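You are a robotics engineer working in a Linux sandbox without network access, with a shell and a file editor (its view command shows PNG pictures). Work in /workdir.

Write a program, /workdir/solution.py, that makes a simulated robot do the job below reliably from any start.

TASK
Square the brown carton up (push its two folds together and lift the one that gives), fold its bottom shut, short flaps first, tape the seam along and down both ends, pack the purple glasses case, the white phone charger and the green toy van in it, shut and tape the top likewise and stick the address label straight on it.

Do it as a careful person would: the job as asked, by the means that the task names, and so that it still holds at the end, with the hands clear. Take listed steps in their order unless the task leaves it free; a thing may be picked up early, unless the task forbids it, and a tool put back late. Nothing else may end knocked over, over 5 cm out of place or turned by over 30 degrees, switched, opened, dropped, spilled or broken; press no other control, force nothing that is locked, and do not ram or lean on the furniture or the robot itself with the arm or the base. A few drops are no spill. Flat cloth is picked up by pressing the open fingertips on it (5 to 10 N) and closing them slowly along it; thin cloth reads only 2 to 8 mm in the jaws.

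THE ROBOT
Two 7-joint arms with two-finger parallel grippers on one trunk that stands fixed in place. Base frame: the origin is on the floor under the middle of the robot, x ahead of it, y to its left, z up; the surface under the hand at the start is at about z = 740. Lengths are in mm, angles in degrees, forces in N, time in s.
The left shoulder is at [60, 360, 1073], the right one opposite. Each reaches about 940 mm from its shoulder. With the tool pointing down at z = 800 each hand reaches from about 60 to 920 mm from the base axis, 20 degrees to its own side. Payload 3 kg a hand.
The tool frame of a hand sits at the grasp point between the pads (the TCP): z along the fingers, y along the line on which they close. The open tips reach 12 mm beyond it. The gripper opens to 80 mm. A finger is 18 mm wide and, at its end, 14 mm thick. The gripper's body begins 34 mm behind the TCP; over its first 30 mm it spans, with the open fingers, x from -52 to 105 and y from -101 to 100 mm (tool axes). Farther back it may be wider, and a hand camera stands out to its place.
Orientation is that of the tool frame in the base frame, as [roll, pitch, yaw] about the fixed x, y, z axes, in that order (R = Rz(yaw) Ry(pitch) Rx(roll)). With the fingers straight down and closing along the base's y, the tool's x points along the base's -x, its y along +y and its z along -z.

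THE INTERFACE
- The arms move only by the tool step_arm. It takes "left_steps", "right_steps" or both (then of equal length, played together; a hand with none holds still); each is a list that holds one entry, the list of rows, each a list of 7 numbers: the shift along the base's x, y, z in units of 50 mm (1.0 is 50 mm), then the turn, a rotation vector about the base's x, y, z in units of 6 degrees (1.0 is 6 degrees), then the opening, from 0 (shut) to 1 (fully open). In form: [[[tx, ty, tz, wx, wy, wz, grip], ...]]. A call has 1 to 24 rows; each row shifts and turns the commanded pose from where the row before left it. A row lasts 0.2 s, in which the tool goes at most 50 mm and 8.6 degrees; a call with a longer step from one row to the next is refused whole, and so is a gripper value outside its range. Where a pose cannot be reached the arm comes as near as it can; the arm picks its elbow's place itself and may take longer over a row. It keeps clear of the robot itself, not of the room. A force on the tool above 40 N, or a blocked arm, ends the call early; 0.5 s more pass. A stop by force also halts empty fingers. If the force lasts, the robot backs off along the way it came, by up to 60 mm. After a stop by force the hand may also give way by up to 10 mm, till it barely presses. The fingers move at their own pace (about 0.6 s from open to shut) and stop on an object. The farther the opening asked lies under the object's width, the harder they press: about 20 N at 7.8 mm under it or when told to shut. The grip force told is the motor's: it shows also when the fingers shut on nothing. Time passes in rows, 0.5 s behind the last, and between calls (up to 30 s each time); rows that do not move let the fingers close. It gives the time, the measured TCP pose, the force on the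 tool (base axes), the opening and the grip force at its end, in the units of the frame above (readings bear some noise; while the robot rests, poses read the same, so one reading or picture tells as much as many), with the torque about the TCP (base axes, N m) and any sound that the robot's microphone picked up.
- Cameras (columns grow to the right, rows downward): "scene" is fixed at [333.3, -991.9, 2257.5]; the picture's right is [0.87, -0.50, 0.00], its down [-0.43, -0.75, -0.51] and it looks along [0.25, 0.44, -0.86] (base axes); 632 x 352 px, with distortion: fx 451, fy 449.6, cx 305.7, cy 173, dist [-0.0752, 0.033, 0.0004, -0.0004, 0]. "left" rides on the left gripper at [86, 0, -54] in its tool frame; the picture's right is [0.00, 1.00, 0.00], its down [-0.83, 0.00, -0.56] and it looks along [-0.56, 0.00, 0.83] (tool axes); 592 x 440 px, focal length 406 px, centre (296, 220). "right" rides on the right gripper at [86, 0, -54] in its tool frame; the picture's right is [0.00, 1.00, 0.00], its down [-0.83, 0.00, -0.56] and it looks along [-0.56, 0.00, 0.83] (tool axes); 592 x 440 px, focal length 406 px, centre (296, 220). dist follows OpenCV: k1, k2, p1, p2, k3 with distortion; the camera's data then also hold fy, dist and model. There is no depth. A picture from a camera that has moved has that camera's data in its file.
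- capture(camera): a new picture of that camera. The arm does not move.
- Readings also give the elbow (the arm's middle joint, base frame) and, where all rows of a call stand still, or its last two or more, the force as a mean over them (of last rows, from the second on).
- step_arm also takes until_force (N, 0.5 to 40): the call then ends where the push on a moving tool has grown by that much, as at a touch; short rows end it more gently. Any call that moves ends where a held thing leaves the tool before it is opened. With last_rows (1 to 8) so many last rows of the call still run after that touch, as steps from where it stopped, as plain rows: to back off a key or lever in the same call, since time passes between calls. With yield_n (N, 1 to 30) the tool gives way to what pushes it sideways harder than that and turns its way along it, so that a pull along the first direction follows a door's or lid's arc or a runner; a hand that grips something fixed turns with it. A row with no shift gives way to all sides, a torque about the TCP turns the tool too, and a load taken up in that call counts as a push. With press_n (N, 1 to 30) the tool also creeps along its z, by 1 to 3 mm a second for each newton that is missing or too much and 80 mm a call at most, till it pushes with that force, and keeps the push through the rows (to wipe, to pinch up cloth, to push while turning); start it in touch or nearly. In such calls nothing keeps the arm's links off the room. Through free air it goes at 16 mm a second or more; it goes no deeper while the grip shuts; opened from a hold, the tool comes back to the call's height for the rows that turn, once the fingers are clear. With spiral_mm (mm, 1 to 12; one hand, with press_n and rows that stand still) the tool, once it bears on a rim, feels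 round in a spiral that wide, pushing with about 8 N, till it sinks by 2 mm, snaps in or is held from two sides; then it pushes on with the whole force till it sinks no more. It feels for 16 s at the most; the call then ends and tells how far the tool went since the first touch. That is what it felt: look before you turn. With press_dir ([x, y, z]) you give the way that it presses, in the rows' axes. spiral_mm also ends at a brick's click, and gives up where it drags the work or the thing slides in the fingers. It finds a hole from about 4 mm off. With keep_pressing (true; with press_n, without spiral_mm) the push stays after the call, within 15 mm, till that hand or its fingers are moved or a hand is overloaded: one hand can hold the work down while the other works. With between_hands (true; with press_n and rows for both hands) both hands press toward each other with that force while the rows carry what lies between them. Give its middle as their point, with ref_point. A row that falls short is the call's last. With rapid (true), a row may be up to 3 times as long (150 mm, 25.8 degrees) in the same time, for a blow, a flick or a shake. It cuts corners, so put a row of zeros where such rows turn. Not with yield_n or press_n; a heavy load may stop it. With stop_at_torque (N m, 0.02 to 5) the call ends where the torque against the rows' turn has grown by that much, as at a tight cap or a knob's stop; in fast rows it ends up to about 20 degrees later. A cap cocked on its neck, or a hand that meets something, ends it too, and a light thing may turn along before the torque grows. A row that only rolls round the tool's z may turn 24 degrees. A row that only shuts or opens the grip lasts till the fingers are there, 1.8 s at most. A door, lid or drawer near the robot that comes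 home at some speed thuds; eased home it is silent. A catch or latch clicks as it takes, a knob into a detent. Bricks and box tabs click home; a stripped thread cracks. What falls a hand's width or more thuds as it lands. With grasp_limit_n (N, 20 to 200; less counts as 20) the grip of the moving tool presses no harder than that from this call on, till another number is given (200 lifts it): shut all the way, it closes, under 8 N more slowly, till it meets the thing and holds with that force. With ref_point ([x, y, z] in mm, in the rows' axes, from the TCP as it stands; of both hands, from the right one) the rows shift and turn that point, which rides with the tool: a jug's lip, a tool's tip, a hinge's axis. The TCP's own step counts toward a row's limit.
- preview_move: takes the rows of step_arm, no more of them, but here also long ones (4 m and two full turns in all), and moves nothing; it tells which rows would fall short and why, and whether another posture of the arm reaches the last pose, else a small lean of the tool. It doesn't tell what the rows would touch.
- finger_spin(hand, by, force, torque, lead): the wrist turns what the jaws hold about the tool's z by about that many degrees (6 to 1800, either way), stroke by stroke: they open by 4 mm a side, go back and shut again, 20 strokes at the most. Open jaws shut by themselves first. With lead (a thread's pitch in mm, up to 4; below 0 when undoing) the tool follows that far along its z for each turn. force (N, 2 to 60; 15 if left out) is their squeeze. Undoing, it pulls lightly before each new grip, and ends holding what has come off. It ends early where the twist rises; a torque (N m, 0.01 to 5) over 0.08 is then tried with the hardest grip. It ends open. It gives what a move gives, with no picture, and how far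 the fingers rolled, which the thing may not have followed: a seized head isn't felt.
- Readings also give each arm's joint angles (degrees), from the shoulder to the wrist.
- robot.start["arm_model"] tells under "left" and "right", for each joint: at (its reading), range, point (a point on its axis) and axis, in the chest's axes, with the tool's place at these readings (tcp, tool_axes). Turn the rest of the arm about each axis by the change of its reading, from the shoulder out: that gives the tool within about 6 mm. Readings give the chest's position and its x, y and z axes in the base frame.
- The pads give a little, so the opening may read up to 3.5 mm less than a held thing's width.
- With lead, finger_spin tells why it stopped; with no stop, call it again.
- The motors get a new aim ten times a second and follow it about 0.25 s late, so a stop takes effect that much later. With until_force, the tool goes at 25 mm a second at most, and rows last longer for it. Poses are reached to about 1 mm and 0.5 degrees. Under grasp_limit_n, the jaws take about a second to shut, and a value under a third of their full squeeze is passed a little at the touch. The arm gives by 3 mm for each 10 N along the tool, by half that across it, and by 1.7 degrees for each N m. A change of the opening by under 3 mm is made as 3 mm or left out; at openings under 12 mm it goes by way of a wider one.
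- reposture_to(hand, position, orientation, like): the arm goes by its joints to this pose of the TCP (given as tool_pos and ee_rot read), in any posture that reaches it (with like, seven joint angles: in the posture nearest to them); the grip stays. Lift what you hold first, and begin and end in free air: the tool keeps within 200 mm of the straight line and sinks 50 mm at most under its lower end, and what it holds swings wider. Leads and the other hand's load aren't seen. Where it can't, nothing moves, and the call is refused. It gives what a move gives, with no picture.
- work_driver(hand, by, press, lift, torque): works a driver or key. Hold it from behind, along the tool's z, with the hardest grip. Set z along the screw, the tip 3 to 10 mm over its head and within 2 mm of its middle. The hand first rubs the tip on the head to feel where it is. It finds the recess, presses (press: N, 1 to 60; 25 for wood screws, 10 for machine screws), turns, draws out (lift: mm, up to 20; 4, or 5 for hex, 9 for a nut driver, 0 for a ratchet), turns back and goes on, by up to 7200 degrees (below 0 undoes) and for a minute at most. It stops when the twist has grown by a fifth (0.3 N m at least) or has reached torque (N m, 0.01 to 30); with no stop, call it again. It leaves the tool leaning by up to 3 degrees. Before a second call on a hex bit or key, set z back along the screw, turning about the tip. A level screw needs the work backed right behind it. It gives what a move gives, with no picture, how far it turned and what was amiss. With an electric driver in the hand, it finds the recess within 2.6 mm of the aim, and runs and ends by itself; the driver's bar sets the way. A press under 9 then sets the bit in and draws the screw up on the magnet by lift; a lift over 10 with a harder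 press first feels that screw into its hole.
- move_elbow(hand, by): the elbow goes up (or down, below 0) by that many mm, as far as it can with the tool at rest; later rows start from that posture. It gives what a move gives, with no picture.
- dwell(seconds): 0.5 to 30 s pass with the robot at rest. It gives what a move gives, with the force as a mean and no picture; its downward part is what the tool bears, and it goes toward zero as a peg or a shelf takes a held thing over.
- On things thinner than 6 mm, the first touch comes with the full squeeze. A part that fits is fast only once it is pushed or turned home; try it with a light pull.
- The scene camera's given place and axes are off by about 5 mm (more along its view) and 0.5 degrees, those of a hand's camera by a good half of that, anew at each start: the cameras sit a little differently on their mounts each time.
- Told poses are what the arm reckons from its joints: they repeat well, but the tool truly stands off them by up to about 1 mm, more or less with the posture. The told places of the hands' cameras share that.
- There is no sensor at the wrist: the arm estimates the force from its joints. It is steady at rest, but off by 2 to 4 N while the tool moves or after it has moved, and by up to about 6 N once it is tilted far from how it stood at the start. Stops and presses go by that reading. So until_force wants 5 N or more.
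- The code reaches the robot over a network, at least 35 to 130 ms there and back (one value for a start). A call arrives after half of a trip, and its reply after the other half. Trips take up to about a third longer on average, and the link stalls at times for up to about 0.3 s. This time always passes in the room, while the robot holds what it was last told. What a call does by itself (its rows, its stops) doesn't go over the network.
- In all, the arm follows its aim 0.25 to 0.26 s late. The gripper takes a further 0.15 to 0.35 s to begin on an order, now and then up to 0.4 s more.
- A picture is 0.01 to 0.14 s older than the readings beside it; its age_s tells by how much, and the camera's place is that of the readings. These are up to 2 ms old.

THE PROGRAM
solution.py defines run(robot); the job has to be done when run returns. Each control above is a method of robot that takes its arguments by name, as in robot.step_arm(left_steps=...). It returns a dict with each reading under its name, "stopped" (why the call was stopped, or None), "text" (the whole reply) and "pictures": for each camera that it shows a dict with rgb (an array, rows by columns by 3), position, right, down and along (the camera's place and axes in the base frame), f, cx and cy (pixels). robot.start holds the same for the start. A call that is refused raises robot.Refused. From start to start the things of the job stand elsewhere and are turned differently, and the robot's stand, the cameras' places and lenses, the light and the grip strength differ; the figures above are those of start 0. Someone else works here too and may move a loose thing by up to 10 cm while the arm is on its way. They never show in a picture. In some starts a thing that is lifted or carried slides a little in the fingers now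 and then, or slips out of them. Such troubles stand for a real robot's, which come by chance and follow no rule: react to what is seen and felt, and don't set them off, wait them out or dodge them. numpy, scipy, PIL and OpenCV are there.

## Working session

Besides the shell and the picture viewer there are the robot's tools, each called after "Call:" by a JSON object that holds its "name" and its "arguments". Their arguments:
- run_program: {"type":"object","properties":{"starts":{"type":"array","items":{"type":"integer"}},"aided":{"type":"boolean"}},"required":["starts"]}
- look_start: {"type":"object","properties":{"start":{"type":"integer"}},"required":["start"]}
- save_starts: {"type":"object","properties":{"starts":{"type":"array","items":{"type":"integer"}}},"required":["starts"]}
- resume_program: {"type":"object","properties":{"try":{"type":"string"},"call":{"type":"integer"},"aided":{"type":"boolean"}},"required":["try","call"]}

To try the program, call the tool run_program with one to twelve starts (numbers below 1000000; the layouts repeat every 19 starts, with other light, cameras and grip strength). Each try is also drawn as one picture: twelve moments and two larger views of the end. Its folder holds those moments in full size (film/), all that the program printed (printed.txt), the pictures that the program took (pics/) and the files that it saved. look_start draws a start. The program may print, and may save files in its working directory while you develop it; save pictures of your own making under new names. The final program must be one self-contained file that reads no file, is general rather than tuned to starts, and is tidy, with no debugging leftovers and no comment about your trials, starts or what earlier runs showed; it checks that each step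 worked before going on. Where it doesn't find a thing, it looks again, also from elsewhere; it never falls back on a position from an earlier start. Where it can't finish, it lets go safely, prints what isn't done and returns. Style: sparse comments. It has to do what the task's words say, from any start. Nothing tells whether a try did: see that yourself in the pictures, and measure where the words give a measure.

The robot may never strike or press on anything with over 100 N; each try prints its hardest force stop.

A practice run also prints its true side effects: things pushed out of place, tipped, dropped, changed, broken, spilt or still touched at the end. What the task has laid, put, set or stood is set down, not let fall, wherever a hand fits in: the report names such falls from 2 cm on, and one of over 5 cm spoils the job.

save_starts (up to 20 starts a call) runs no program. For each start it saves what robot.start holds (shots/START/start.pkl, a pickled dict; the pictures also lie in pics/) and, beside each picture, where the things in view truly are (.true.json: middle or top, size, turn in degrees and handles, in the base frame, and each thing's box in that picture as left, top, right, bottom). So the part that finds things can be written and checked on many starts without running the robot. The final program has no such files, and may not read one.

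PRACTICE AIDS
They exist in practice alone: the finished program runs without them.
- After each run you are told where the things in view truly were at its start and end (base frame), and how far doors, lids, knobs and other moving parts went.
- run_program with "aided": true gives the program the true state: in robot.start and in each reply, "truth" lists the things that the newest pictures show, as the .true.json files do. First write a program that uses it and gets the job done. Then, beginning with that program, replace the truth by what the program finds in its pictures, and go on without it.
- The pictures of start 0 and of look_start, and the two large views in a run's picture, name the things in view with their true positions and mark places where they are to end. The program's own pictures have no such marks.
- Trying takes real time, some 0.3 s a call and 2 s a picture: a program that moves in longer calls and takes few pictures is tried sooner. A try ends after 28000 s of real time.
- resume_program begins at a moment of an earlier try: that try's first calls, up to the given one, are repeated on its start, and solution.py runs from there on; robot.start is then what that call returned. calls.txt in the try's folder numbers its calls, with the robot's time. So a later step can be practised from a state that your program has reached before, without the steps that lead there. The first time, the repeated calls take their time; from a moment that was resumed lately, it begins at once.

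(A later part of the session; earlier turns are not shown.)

View /workdir/pics/m.png

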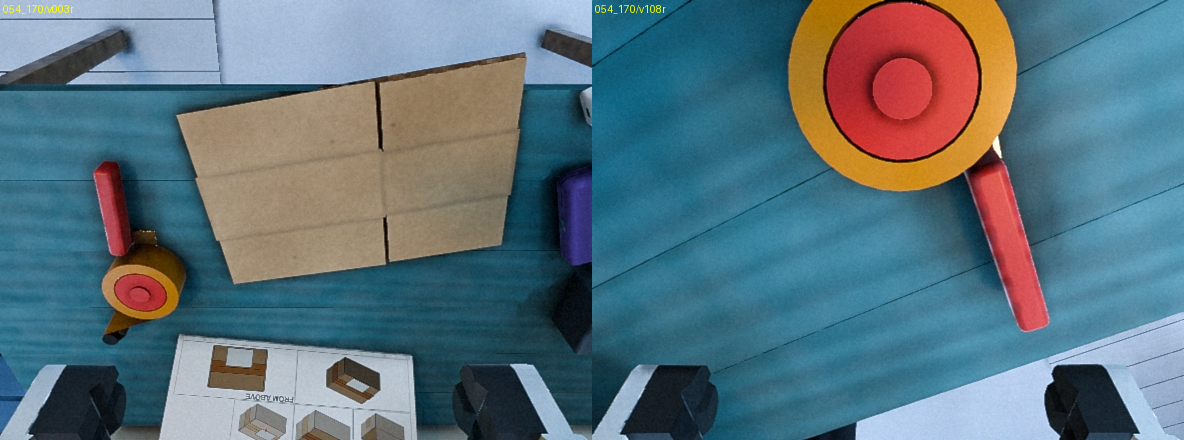

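```bash
cd /workdir; wc -l src/*.py; cat src/p2_vision.py
```

```text
   88 src/dbg.py
   14 src/mk.py
  215 src/p1_base.py
  330 src/p2_vision.py
  171 src/p3_plan.py
 1002 src/p4_job.py
 1820 total


# ---------------------------------------------------------------- seeing

CAMERA_PLACE = vec(86, 0, -54)
FINGER_MARKS = vec([59.8, 393], [532.2, 393])
FINGER_DEPTH = 85
FINGER_OUTLINE = np.int32([[0, 360], [60, 305], [160, 305], [165, 440], [0, 440]])
# The ranges of hue, of saturation and of brightness, the table's being 1.
COLOURS = {'table': (160, 205, .24, 1, .2, 9), 'card': (12, 52, .24, 1, .2, 9), 'white': (0, 360, 0, .17, .95, 9),
           'purple': (235, 305, .28, 1, .2, 9), 'green': (85, 160, .35, 1, .2, 9), 'red': (-25, 14, .35, 1, .35, 9),
           'tape': (12, 52, .7, 1, .1, 9), 'slate': (198, 260, .05, 1, 0, .95), 'black': (-140, 150, 0, 1, 0, .3)}


def sample(image, points):
    x, y = np.float32(points - .5).transpose(2, 0, 1)
    return cv2.remap(image, x, y, cv2.INTER_LINEAR, borderMode=cv2.BORDER_REPLICATE)


def finger_mark(grey, guess, side):
    """The apex of the V in which an open finger's white body meets its black pad."""
    spots = np.mgrid[-36:37, -36:37].reshape(2, -1).T + guess
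    arms = [unit((side * .48, -.88)), unit((side * .46, .89))]
    normals = [side * np.sign(a[1]) * vec(a[1], -a[0]) for a in arms]
    contrast = []
    for a, n in zip(arms, normals):
        line = spots[:, None] + np.arange(6, 36, 2)[:, None] * a
        contrast.append((sample(grey, line - 2 * n) - sample(grey, line + 2 * n)).mean(1))
    apex = spots[np.argmax(np.minimum(*contrast))]
    across, offsets = np.arange(-5, 5.01, .25), []
    for a, n in zip(arms, normals):
        profile = sample(grey, apex + np.arange(10, 32)[:, None, None] * a + across[:, None] * n).mean(0)
        edge = -np.diff(profile)
        edge = np.maximum(0, edge - .3 * edge.max())
        offsets.append(n @ apex + edge @ (across[1:] - .125) / edge.sum())
    return np.linalg.solve(normals, offsets)


def calibrate(picture):
    """A hand camera's shift and roll on its mount and its colour gains, from the open fingers."""
    rgb = np.float32(picture['rgb'])
    a, b = (finger_mark(rgb.mean(2), m, s) for m, s in zip(FINGER_MARKS, (1, -1)))
    middle = vec(picture['cx'], picture['cy'])
    depth = FINGER_DEPTH * np.ptp(FINGER_MARKS[:, 0]) / np.linalg.norm(b - a)
    roll = rot(Z, -heading(b - a))
    nominal = FINGER_DEPTH * np.r_[(FINGER_MARKS.mean(0) - middle) / picture['f'], 1]
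    seen = depth * np.r_[((a + b) / 2 - middle) / picture['f'], 1]
    patch = np.mgrid[-3:4, -6:7].transpose(1, 2, 0)
    white = sample(rgb, np.vstack([patch + a - (10, 0), patch + b + (10, 0)])).mean((0, 1))
    return nominal - roll @ seen, roll, white.mean() / white


class View:
    """A picture of a hand camera, taken with open fingers."""

    def __init__(self, picture, calibration):
        shift, roll, gains = calibration
        axes = np.column_stack([picture['right'], picture['down'], picture['along']])
        self.place, self.axes = vec(picture['position']) + axes @ shift, axes @ roll
        self.f, self.middle = picture['f'], vec(picture['cx'], picture['cy'])
        self.rgb = rgb = cv2.GaussianBlur(np.float32(picture['rgb'] * gains / 255), (0, 0), .8)
        self.hsv = cv2.cvtColor(rgb, cv2.COLOR_RGB2HSV).transpose(2, 0, 1)
        h, s, v = self.hsv
        teal = v[(np.abs(h - 190) < 12) & (s > .25)]
        v /= np.median(teal) if teal.size > 5000 else .4
        self.known = np.ones(rgb.shape[:2], np.uint8)
        cv2.fillPoly(self.known, [FINGER_OUTLINE], 0)
        self.known &= self.known[:, ::-1]
        self.masks = {}

    def mask(self, colours):
        if colours not in self.masks:
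            h, s, v = self.hsv
            m = np.zeros(h.shape, bool)
            for h0, h1, s0, s1, v0, v1 in (COLOURS[c] for c in colours.split()):
                m |= ((h - h0) % 360 <= h1 - h0) & (s >= s0) & (s <= s1) & (v >= v0) & (v <= v1)
            m = cv2.morphologyEx(np.uint8(m), cv2.MORPH_CLOSE, np.ones((5, 5)))
            self.masks[colours] = m & self.known
        return self.masks[colours]

    def changed(self, **values):
        view = copy.copy(self)
        vars(view).update(values, masks={})
        return view

    def without(self, parts):
        """The same view with the outlines of these parts left out."""
        drawn = np.zeros_like(self.known)
        for part in parts:
            cv2.fillConvexPoly(drawn, cv2.convexHull(np.int32(self.project(part))), 1)
        return self.changed(known=self.known & ~cv2.dilate(drawn, np.ones((9, 9))))

    def without_floor(self, table):
        """The same view with the floor blacked out. It lies beyond the table, and is a colder white than the things."""
        red, _, blue = cv2.blur(self.rgb, (5, 5)).transpose(2, 0, 1)
        rows, columns = np.nonzero(self.mask('white') & (blue > 1.005 * red))
        edges, hsv = ConvexHull(table[:, 0]).equations, self.hsv.copy()
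        hsv[2, rows, columns] *= (self.hit(np.c_[columns, rows], TABLE)[:, :2] @ edges[:, :2].T + edges[:, 2]).max(1) < -5
        return self.changed(hsv=hsv)

    def project(self, points):
        d = (points - self.place) @ self.axes
        return self.middle + self.f * d[..., :2] / np.maximum(d[..., 2:], 20)

    def hit(self, pixels, z):
        d = np.c_[(vec(pixels) + .5 - self.middle) / self.f, np.ones(len(pixels))] @ self.axes.T
        return self.place + d * (z - self.place[2]) / np.minimum(d[:, 2:], -.05)

    def redness(self, points):
        red, green, _ = sample(self.rgb, self.project(points)[None])[0].mean(0)
        return np.log((red + .005) / (green + .005))

    def handle_width(self):
        """How wide the held tape gun's handle looks, which changes when the gun turns between the fingers."""
        return self.mask('red')[220:300].mean()

    def shows(self, points):
        """The share of these points that lies within the picture and clear of the fingers."""
        x, y = np.int32(self.project(points)).T
        rows, columns = self.known.shape
        return np.mean((x >= 0) & (x < columns) & (y >= 0) & (y < rows) & (self.known[y % rows, x % columns] > 0))

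    def overlap(self, parts, colours, ring=0, covers=()):
        """Counts the seen pixels, and those of that colour, in the outline of convex parts and in a ring round it."""
        outlines = [self.project(part) - .5 for part in parts]
        corners = np.vstack(outlines)
        x0, y0 = np.maximum(corners.min(0) - ring - 1, 0).astype(int)
        x1, y1 = np.minimum(corners.max(0) + ring + 2, self.known.shape[::-1]).astype(int)
        if x1 <= x0 or y1 <= y0:
            return np.zeros(4)
        drawn = np.zeros((y1 - y0, x1 - x0), np.uint8)
        for i, outline in enumerate(outlines + [self.project(cover) - .5 for cover in covers]):
            cv2.fillConvexPoly(drawn, cv2.convexHull(np.int32(np.round((outline - (x0, y0)) * 16))), int(i < len(parts)), shift=4)
        known, mask = self.known[y0:y1, x0:x1], self.mask(colours)[y0:y1, x0:x1]
        rim = cv2.dilate(drawn, np.ones((2 * ring + 1,) * 2)) - drawn if ring else drawn[:1, :1]
        return vec([cv2.countNonZero(a & b) if a.shape == b.shape else 0 for a in (drawn, rim) for b in (known, mask)])

    def seeds(self, colours, z, width):
        """Middles of the patches of that colour that are about so wide, as points at the height z."""
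        room = cv2.distanceTransform(self.mask(colours), cv2.DIST_L2, 5)
        found = []
        for _ in range(30):
            _, r, _, pixel = cv2.minMaxLoc(room)
            if r < 4:
                break
            point = self.hit([pixel], z)[0]
            if .25 < r * ((point - self.place) @ self.axes[:, 2]) / self.f / width < .95:
                found.append(point)
            cv2.circle(room, pixel, int(1.5 * r), 0, -1)
        return found

    def table(self):
        """The outline of the part of the table that is seen."""
        m = cv2.morphologyEx(self.mask('table'), cv2.MORPH_OPEN, np.ones((9, 9)))
        outline = max(cv2.findContours(m, cv2.RETR_EXTERNAL, cv2.CHAIN_APPROX_SIMPLE)[0], key=cv2.contourArea)
        return self.hit(outline[:, 0], TABLE)[:, :2]


def placed(points, pose):
    return points @ rot(Z, pose[2]).T + at(pose, TABLE)


def inside(outline, p):
    return cv2.pointPolygonTest(outline, (float(p[0]), float(p[1])), True)


def block(xs, ys, zs):
    return vec(list(itertools.product(xs, ys, zs)))


def rounded(length, width, r, zs, x=0, y=0):
    return vec([(x + np.sign(cos(a)) * (length / 2 - r) + r * cos(a), y + np.sign(sin(a)) * (width / 2 - r) + r * sin(a), z)
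                for a in range(9, 360, 18) for z in zs])


class Shape:
    """A thing's looks. Its pose is x, y, turn and whatever else build takes."""

    def __init__(self, name, colours, build, height, width, turns, extra=(), ground=None):
        self.name, self.colours, self.build, self.ground = name, colours, build, ground
        self.height, self.width, self.turns, self.extra = height, width, turns, extra

    def parts(self, pose):
        c, s = cos(pose[2]), sin(pose[2])
        turn = vec([c, s, 0], [-s, c, 0], Z)
        return [part @ turn + at(pose, TABLE) for part in self.build(*pose[3:])]

    def covers(self, view, pose):
        return ()

    def count(self, views, pose, colours, ring=0):
        parts = self.parts(pose)
        return sum(v.overlap(parts, colours, ring, self.covers(v, pose)) for v in views)

    def shown(self, views, pose):
        return max(v.shows(np.vstack(self.parts(pose))) for v in views)

    def score(self, views, pose):
        """Near 1 where the colour fills the outline and ends there."""
        area, filled, rim, spilt = self.count(views, pose, self.colours, 4 if self.width < 100 else 10)
        if area < 300 or self.shown(views, pose) < .3:
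            return 0
        score = filled / area - spilt / max(rim, 1)
        if self.ground:
            _, _, rim, ground = self.count(views, pose, self.ground, 7)
            score -= max(0, .5 - ground / max(rim, 1))
        return score

    def fit(self, views, pose, scale=12):
        def misfit(q):
            area, filled, _, _ = self.count(views, q, self.colours)
            return area - 2 * filled

        pose = vec(pose)
        for s in (scale, 3):
            simplex = np.vstack([pose, pose + np.diag([s, s, s * .6] + [s * .6] * (len(pose) - 3))])
            pose = minimize(misfit, pose, method='Nelder-Mead',
                            options={'initial_simplex': simplex, 'xatol': .15, 'fatol': np.inf, 'maxfev': 350}).x
        return self.score(views, pose), pose

    def search(self, views, table, near=None):
        """The best fit: at the pose near if it fits there, else anywhere on the table."""
        if near is not None and len(near) != 3 + len(self.extra):
            near = np.r_[near[:3], self.extra]
        fits = [] if near is None else [self.fit(views, near)]
        if fits and fits[0][0] > .8:
            return fits[0]
        extra = self.extra if near is None else near[3:]
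        spots = [p for v in views for p in v.seeds(self.colours, TABLE + self.height, self.width)
                 if inside(table, p) > -15 and p[0] < 1000]
        guesses = [np.r_[p[:2], a, extra] for p in spots for a in self.turns]
        guesses.sort(key=lambda q: -self.score(views, q) - self.shown(views, q) / 5)
        fits += [self.fit(views, q) for q in guesses[:5]]
        return max(fits, key=lambda fit: fit[0] + self.shown(views, fit[1]) / 5, default=(0, None))


# The carton: lengths between its creases, its board, and its pivots' heights when it stands on its flaps or its bottom.
LONG, SHORT, BOARD, FLAP = 240, 170, 3.5, 86
HALF_LONG, HALF_SHORT = (LONG + BOARD) / 2, (SHORT + BOARD) / 2
HIGH_RIM, LOW_RIM = TABLE + 182.5, TABLE + 98.5


def tube(shear):
    """The four walls with their flaps unfolded: along the long walls, across them, along the creases."""
    a, b = vec(LONG / 2, 0, 0), SHORT / 2 * level(shear)
    corners = [-a - b, a - b, a + b, b - a]
    walls = []
    for i, (p, q) in enumerate(zip(corners, corners[1:] + corners[:1])):
        along = unit(q - p)
        out, half = BOARD * np.cross(along, Z), 132.5 if i % 2 else 136
        walls.append(vec([c + o + w * Z for c in (p + along, q - along) for o in (0, out) for w in (-half, half)]))
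    return walls


def lying(shear):
    lift = BOARD + SHORT / 2 * sin(shear)
    return [wall[:, (0, 2, 1)] + lift * Z for wall in tube(shear)]


def standing(shear):
    return [np.vstack(tube(shear)) + 136 * Z]


def box(rim, long_flaps=(90, 90), short_flaps=(90, 90)):
    """The squared carton, seam along x, with its upper flaps folded in by these angles."""
    h = rim - TABLE
    parts = [block((-123.5, 123.5), (-88.5, 88.5), (0, h + BOARD))]
    for s, a, b in zip((1, -1), long_flaps, short_flaps):
        parts.append(vec([(x, s * (HALF_SHORT - r * sin(a)), h + BOARD + r * cos(a)) for x in (-119, 119) for r in (0, FLAP)]))
        parts.append(vec([(s * (HALF_LONG - r * sin(b)), y, h + r * cos(b)) for y in (-84, 84) for r in (0, FLAP)]))
    return parts


def rigid(*parts):
    return lambda: parts


HALF_TURN, FULL_TURN, ABOUT_X = range(0, 180, 20), range(0, 360, 20), range(-30, 31, 15)
LYING = Shape('carton', 'card', lying, 12, 272, range(-135, -44, 15), (2,))
STANDING = Shape('carton', 'card black', standing, 136, 200, range(-120, -59, 15), (27,))
BOTTOM_UP = Shape('carton', 'card black', lambda a, b: box(HIGH_RIM, (a, b)), 186, 177, ABOUT_X, (47, 47))
OPEN_BOX = Shape('carton', 'card black purple', lambda a, b, c, d: box(LOW_RIM, (a, b), (c, d)), 140, 200, ABOUT_X,
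                 (0, 0, 0, 0))
SHUT_BOX = Shape('carton', 'card black', lambda a, b: box(LOW_RIM, (a, b)), 102, 177, ABOUT_X, (47, 47))
LABEL, STUCK_LABEL = (Shape('label', 'white', rigid(block((-57.3, 57.3), (-38.3, 38.3), (z,))), z, 76, range(-80, 81, 20),
                            ground=ground) for z, ground in ((75, 'slate'), (104, 'card')))
CASE = Shape('glasses case', 'purple', rigid(np.vstack([rounded(152, 52.7, 14, (9, 28.5)), rounded(142, 43, 9, (0, 36))])),
             18, 55, HALF_TURN)
CHARGER = Shape('charger', 'white', rigid(np.vstack([rounded(54, 46, 6, (5, 25)), rounded(50, 42, 4, (2, 28))])),
                14, 55, HALF_TURN)
VAN = Shape('toy van', 'white green', rigid(block((-42, 42), (-18, 18), (6, 20)), block((-42, 26), (-17, 17), (20, 38))),
            20, 45, FULL_TURN)

# The tape gun as it lies on its side plate, from the hub of its roll; x toward its nose.
GUN_HANDLE, GUN_ROLL = rounded(132, 21.5, 6, (16, 43), -120.5, -27), rounded(110, 110, 55, (5, 55))
GUN_NOSE = np.vstack([rounded(24, 24, 12, (5, 55), 107.5, -61), block((47,), (29,), (5, 55))])
GUN_PLATE = vec([-72, -40, 2], [-72, 10, 2], [0, 20, 2], [112, -48, 2], [116, -70, 2])
GUN = Shape('tape gun', 'red', rigid(rounded(72, 72, 36, (57,)), GUN_HANDLE), 57, 72, range(-180, 180, 6))
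ANY_HANDLE = Shape('handle', 'red', rigid(rounded(128, 23, 6, (8, 34))), 21, 30, HALF_TURN)


class Lie(Shape):
    """One of the ways in which the tape gun can come to rest: rolled about its length, and its nose raised by the pitch."""

    def __init__(self, roll, pitch):
        self.roll, self.axes = roll, rot(Y, -pitch) @ rot(X, roll)
        self.lowest = min((np.vstack([GUN_HANDLE, GUN_ROLL, GUN_NOSE, GUN_PLATE - 2 * Z]) - 30 * Z) @ self.axes[2])
        parts = (GUN_HANDLE, GUN_ROLL, GUN_NOSE[:-2], GUN_NOSE[[0, 1, -2, -1]])
        super().__init__('tape gun', 'red tape', rigid(*map(self.rolled, parts)), 45, 60, range(-180, 180, 8))

    def rolled(self, points):
        return (points - 30 * Z) @ self.axes.T - self.lowest * Z

    def unrolled(self, points, pose):
        return ((points - at(pose, TABLE)) @ rot(Z, pose[2]) + self.lowest * Z) @ self.axes + 30 * Z

    def covers(self, view, pose):
        return [placed(self.rolled(GUN_PLATE), pose)] if self.unrolled(view.place, pose)[2] < 0 else []

    def on_handle(self, x):
        return self.rolled(vec(x, -27, 30))

    def match(self, views, handle, turn):
        """How many pixels speak for this lie, where the handle is seen, and the pose."""
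        pose = self.fit(views, at(handle - rot(Z, turn) @ self.on_handle(-120), turn))[1]
        area, filled, _, _ = self.count(views, pose, self.colours)
        return 2 * filled - area, self, pose


LIES = Lie(0, 0), Lie(90, 6.8), Lie(180, 4.2), Lie(-90, 21.9)
```

```bash
cd /workdir; cat src/p1_base.py; cat /tmp/ed.py; cat src/mk.py
```

```text
"""Squares a carton up, shuts and tapes its bottom, packs it, shuts and tapes its top and labels it."""
import copy
import itertools
from contextlib import suppress

import cv2
import numpy as np
from scipy.optimize import minimize
from scipy.spatial import ConvexHull
from scipy.spatial.transform import Rotation

X, Y, Z = np.eye(3)
HANDS = ('left', 'right')
SIDE = {'left': 1, 'right': -1}
TABLE = 740.0


class Trouble(Exception):
    """A step did not work."""


def vec(*v):
    return np.array(v[0] if len(v) == 1 else v, float)


def unit(v):
    return vec(v) / np.linalg.norm(v)


def sin(a):
    return np.sin(np.radians(a))


def cos(a):
    return np.cos(np.radians(a))


def wrap(a, period=360):
    return (a + period / 2) % period - period / 2


def heading(v):
    return np.degrees(np.arctan2(v[1], v[0]))


def level(a):
    return vec(cos(a), sin(a), 0)


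def at(p, z):
    return vec(p[0], p[1], z)


def rot(axis, a):
    return Rotation.from_rotvec(unit(axis) * np.radians(a)).as_matrix()


def angle_between(R, Q):
    return np.degrees(Rotation.from_matrix(R @ Q.T).magnitude())


def frame(z, x):
    z = unit(z)
    x = unit(x - z * (x @ z))
    return np.column_stack([x, np.cross(z, x), z])


def down(camera, lean=0):
    """Fingers down, the camera toward the level direction given; a lean above 0 raises the camera."""
    return frame(camera * sin(lean) - Z * cos(lean), camera * cos(lean) + Z * sin(lean))


DOWN = down(-X)
SHOULDER = {'left': vec(60, 360, 1073), 'right': vec(60, -360, 1073)}
MID_AZIMUTH = {'left': 115, 'right': 245}


def azimuth(hand, R):
    """The camera's heading, counted within the range that the wrist can roll through."""
    a = heading(np.cross(Z, R[:, 1])) if abs(R[2, 1]) < .5 else heading(R[:, 0])
    return MID_AZIMUTH[hand] + wrap(a - MID_AZIMUTH[hand])


def reach_left(hand, p, R):
    """How many mm the arm could stretch beyond this pose."""
    d = R.T @ (SHOULDER[hand] - p) + 207 * Z
    return 715 - np.hypot(np.hypot(d[0], d[1]) - 88, d[2])


def within_reach(hand, p, R, margin=2):
    for _ in range(3):
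        spare = reach_left(hand, p, R)
        p = p + unit(at(SHOULDER[hand] - p, 0)) * (np.clip(spare, margin, 509) - spare)
    return p


class Arms:
    """Moves the hands through waypoints (position, orientation, gap, least rows); None keeps a value."""

    def __init__(self, robot):
        self.robot = robot
        self.now = robot.start
        self.grip = {h: 0 if self.now[h + '_grasp_force'] > 5 else min(1, self.gap(h) / 80) for h in HANDS}
        self.heard = ''
        self.sync()

    def sync(self):
        self.aim = {h: self.pose(h) for h in HANDS}

    def pose(self, h):
        return vec(self.now[h + '_tool_pos']), Rotation.from_euler('xyz', self.now[h + '_ee_rot'], degrees=True).as_matrix()

    def p(self, h):
        return self.aim[h][0].copy()

    def R(self, h):
        return self.aim[h][1].copy()

    def gap(self, h):
        return self.now[h + '_finger_gap']

    def force(self, h):
        return vec(self.now[h + '_ft_force'])

    def leg(self, h, p, R, n):
        """n rows from the aim to this pose, bent where the arm cannot stretch or fold so far."""
        p0, R0 = self.aim[h]
        spin = Rotation.from_matrix(R @ R0.T).as_rotvec()
        places = [p0] + [within_reach(h, p0 + (p - p0) * k, Rotation.from_rotvec(spin * k).as_matrix() @ R0)
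                         for k in np.arange(1, n + 1) / n]
        return np.c_[np.diff(places, axis=0) / 50, np.tile(np.degrees(spin) / 6 / n, (n, 1))]

    def plan(self, ways, step, turn):
        rows = {h: [] for h in ways}
        grip = dict(self.grip)
        for points in itertools.zip_longest(*ways.values()):
            goals, n = {}, 1
            for h, point in zip(ways, points):
                p, R, gap, least = (*(point or ()), None, None, None, None)[:4]
                p, R = goals[h] = self.p(h) if p is None else vec(p), self.R(h) if R is None else R
                if gap is not None:
                    grip[h] = float(np.clip(gap / 80, 0, 1))
                n = max(n, least or 1, int(np.ceil(max(np.linalg.norm(p - self.p(h)) / step, angle_between(R, self.R(h)) / turn))))
            for n in range(n, 3 * n + 1):
                legs = {h: self.leg(h, *goal, n) for h, goal in goals.items()}
                if all(np.linalg.norm(leg[:, :3], axis=1).max() < .98 for leg in legs.values()):
                    break
            for h, leg in legs.items():
                rows[h] += [row + [grip[h]] for row in leg.tolist()]
                self.aim[h] = self.p(h) + 50 * leg[:, :3].sum(0), goals[h][1]
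        return rows

    def go(self, left=None, right=None, step=45, turn=8, **options):
        """Returns True where it ended at the touch that until_force asked for."""
        rows = self.plan({h: w for h, w in zip(HANDS, (left, right)) if w}, step, turn)
        for i in range(0, max(map(len, rows.values())), 24):
            part = {h: r[i:i + 24] for h, r in rows.items()}
            try:
                self.now = self.robot.step_arm(**{h + '_steps': [r] for h, r in part.items()}, **options)
            except self.robot.Refused as why:
                self.sync()
                raise Trouble(f'a move was refused: {why}')
            self.grip.update({h: r[-1][6] for h, r in part.items()})
            lines = self.now['text'].split('\n')
            self.heard += ''.join(' ' + line.strip() for line in lines if line.startswith('heard'))
            why = self.now['stopped'] or next((line for line in lines if 'out of reach' in line), None)
            if why:
                self.sync()
                if 'until_force' in options and 'as was asked' in why:
                    return True
                raise Trouble(why)
        return False

    def move(self, h, *way, **options):
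        return self.go(**{h: way}, **options)

    def both(self, pairs, **options):
        return self.go([pair[0] for pair in pairs], [pair[1] for pair in pairs], **options)

    def path(self, h, p, R, gap=None, over=None):
        """Waypoints to a pose, rolling the wrist the way that it can go, and by way of the height over."""
        p0, R0 = self.aim[h]
        a, b = (p0, vec(p)) if over is None else (at(p0, max(p0[2], over)), at(p, max(p[2], over)))
        way = [(a,)] if a[2] > p0[2] + 1 else []
        roll = azimuth(h, R) - azimuth(h, R0)
        if abs(roll) > 120:
            way.append(((a + b) / 2, rot(Z, roll / 2) @ R0))
        way.append((b, R, gap))
        return way + ([(p,)] if b[2] > p[2] + 1 else [])

    def travel(self, h, p, R, gap=None, over=None):
        self.move(h, *self.path(h, p, R, gap, over))

    def reposture(self, h, p, R):
        """Goes to a pose in free air with the elbow up and the wrist unflipped."""
        like = [0, 15, 0, 100, 0, 75, float(SIDE[h] * (azimuth(h, R) - 180))]
        try:
            self.now = self.robot.reposture_to(hand=h, position=p.tolist(), like=like,
                                               orientation=Rotation.from_matrix(R).as_euler('xyz', degrees=True).tolist())
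            self.sync()
        except self.robot.Refused:
            self.travel(h, p, R)

    def shut(self, *hands):
        self.go(**{h: [(None, None, 0, 6)] for h in hands})

    def bear_down(self, h, force=16):
        for _ in range(6):
            excess = self.force(h)[2] - force
            if abs(excess) < 1.5:
                break
            self.move(h, (self.p(h) + np.clip(excess * .45, -4, 3) * Z,))

    def back_off(self, h, by, gap=None):
        self.move(h, (None, None, gap, 4 if gap else 1), (self.p(h) - by * self.R(h)[:, 2],), step=20)
def sub(f,*pairs):
    p=f'/workdir/src/{f}.py'; s=open(p).read()
    for a,b in pairs:
        assert s.count(a)==1,(f,a,s.count(a)); s=s.replace(a,b)
    open(p,'w').write(s)
"""mk.py final | mk.py dev [stop=NAME] [from=RUNGLOB:STAGE] [shots] [once]"""
import sys,glob,pickle,base64,py_compile
P=['p1_base','p2_vision','p3_plan','p4_job']
parts=[open(f'/workdir/src/{p}.py').read() for p in P]; s=''.join(parts)
if sys.argv[1]=='dev':
    o=dict((a.split('=')+[1])[:2] for a in sys.argv[2:]); ST={}
    if 'from' in o:
        g,n=o['from'].split(':')
        for f in sorted(glob.glob(f'/workdir/runs/{g}*/st_{n}.pkl')):
            k,st=pickle.load(open(f,'rb')); ST[k]=base64.b64encode(pickle.dumps(st)).decode(); print(f,'call',st['calls'])
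        assert ST
    s+=f"\nSTATES={ST!r}\nSTOP={o.get('stop')!r}\nSHOTS={'shots' in o}\nONCE={'once' in o}\nJOBLINE={sum(p.count(chr(10)) for p in parts[:3])}\n"+open('/workdir/src/dbg.py').read()
    if 'extra' in o: s+=open(o['extra']).read()
open('/workdir/solution.py','w').write(s); py_compile.compile('/workdir/solution.py',doraise=True)
```

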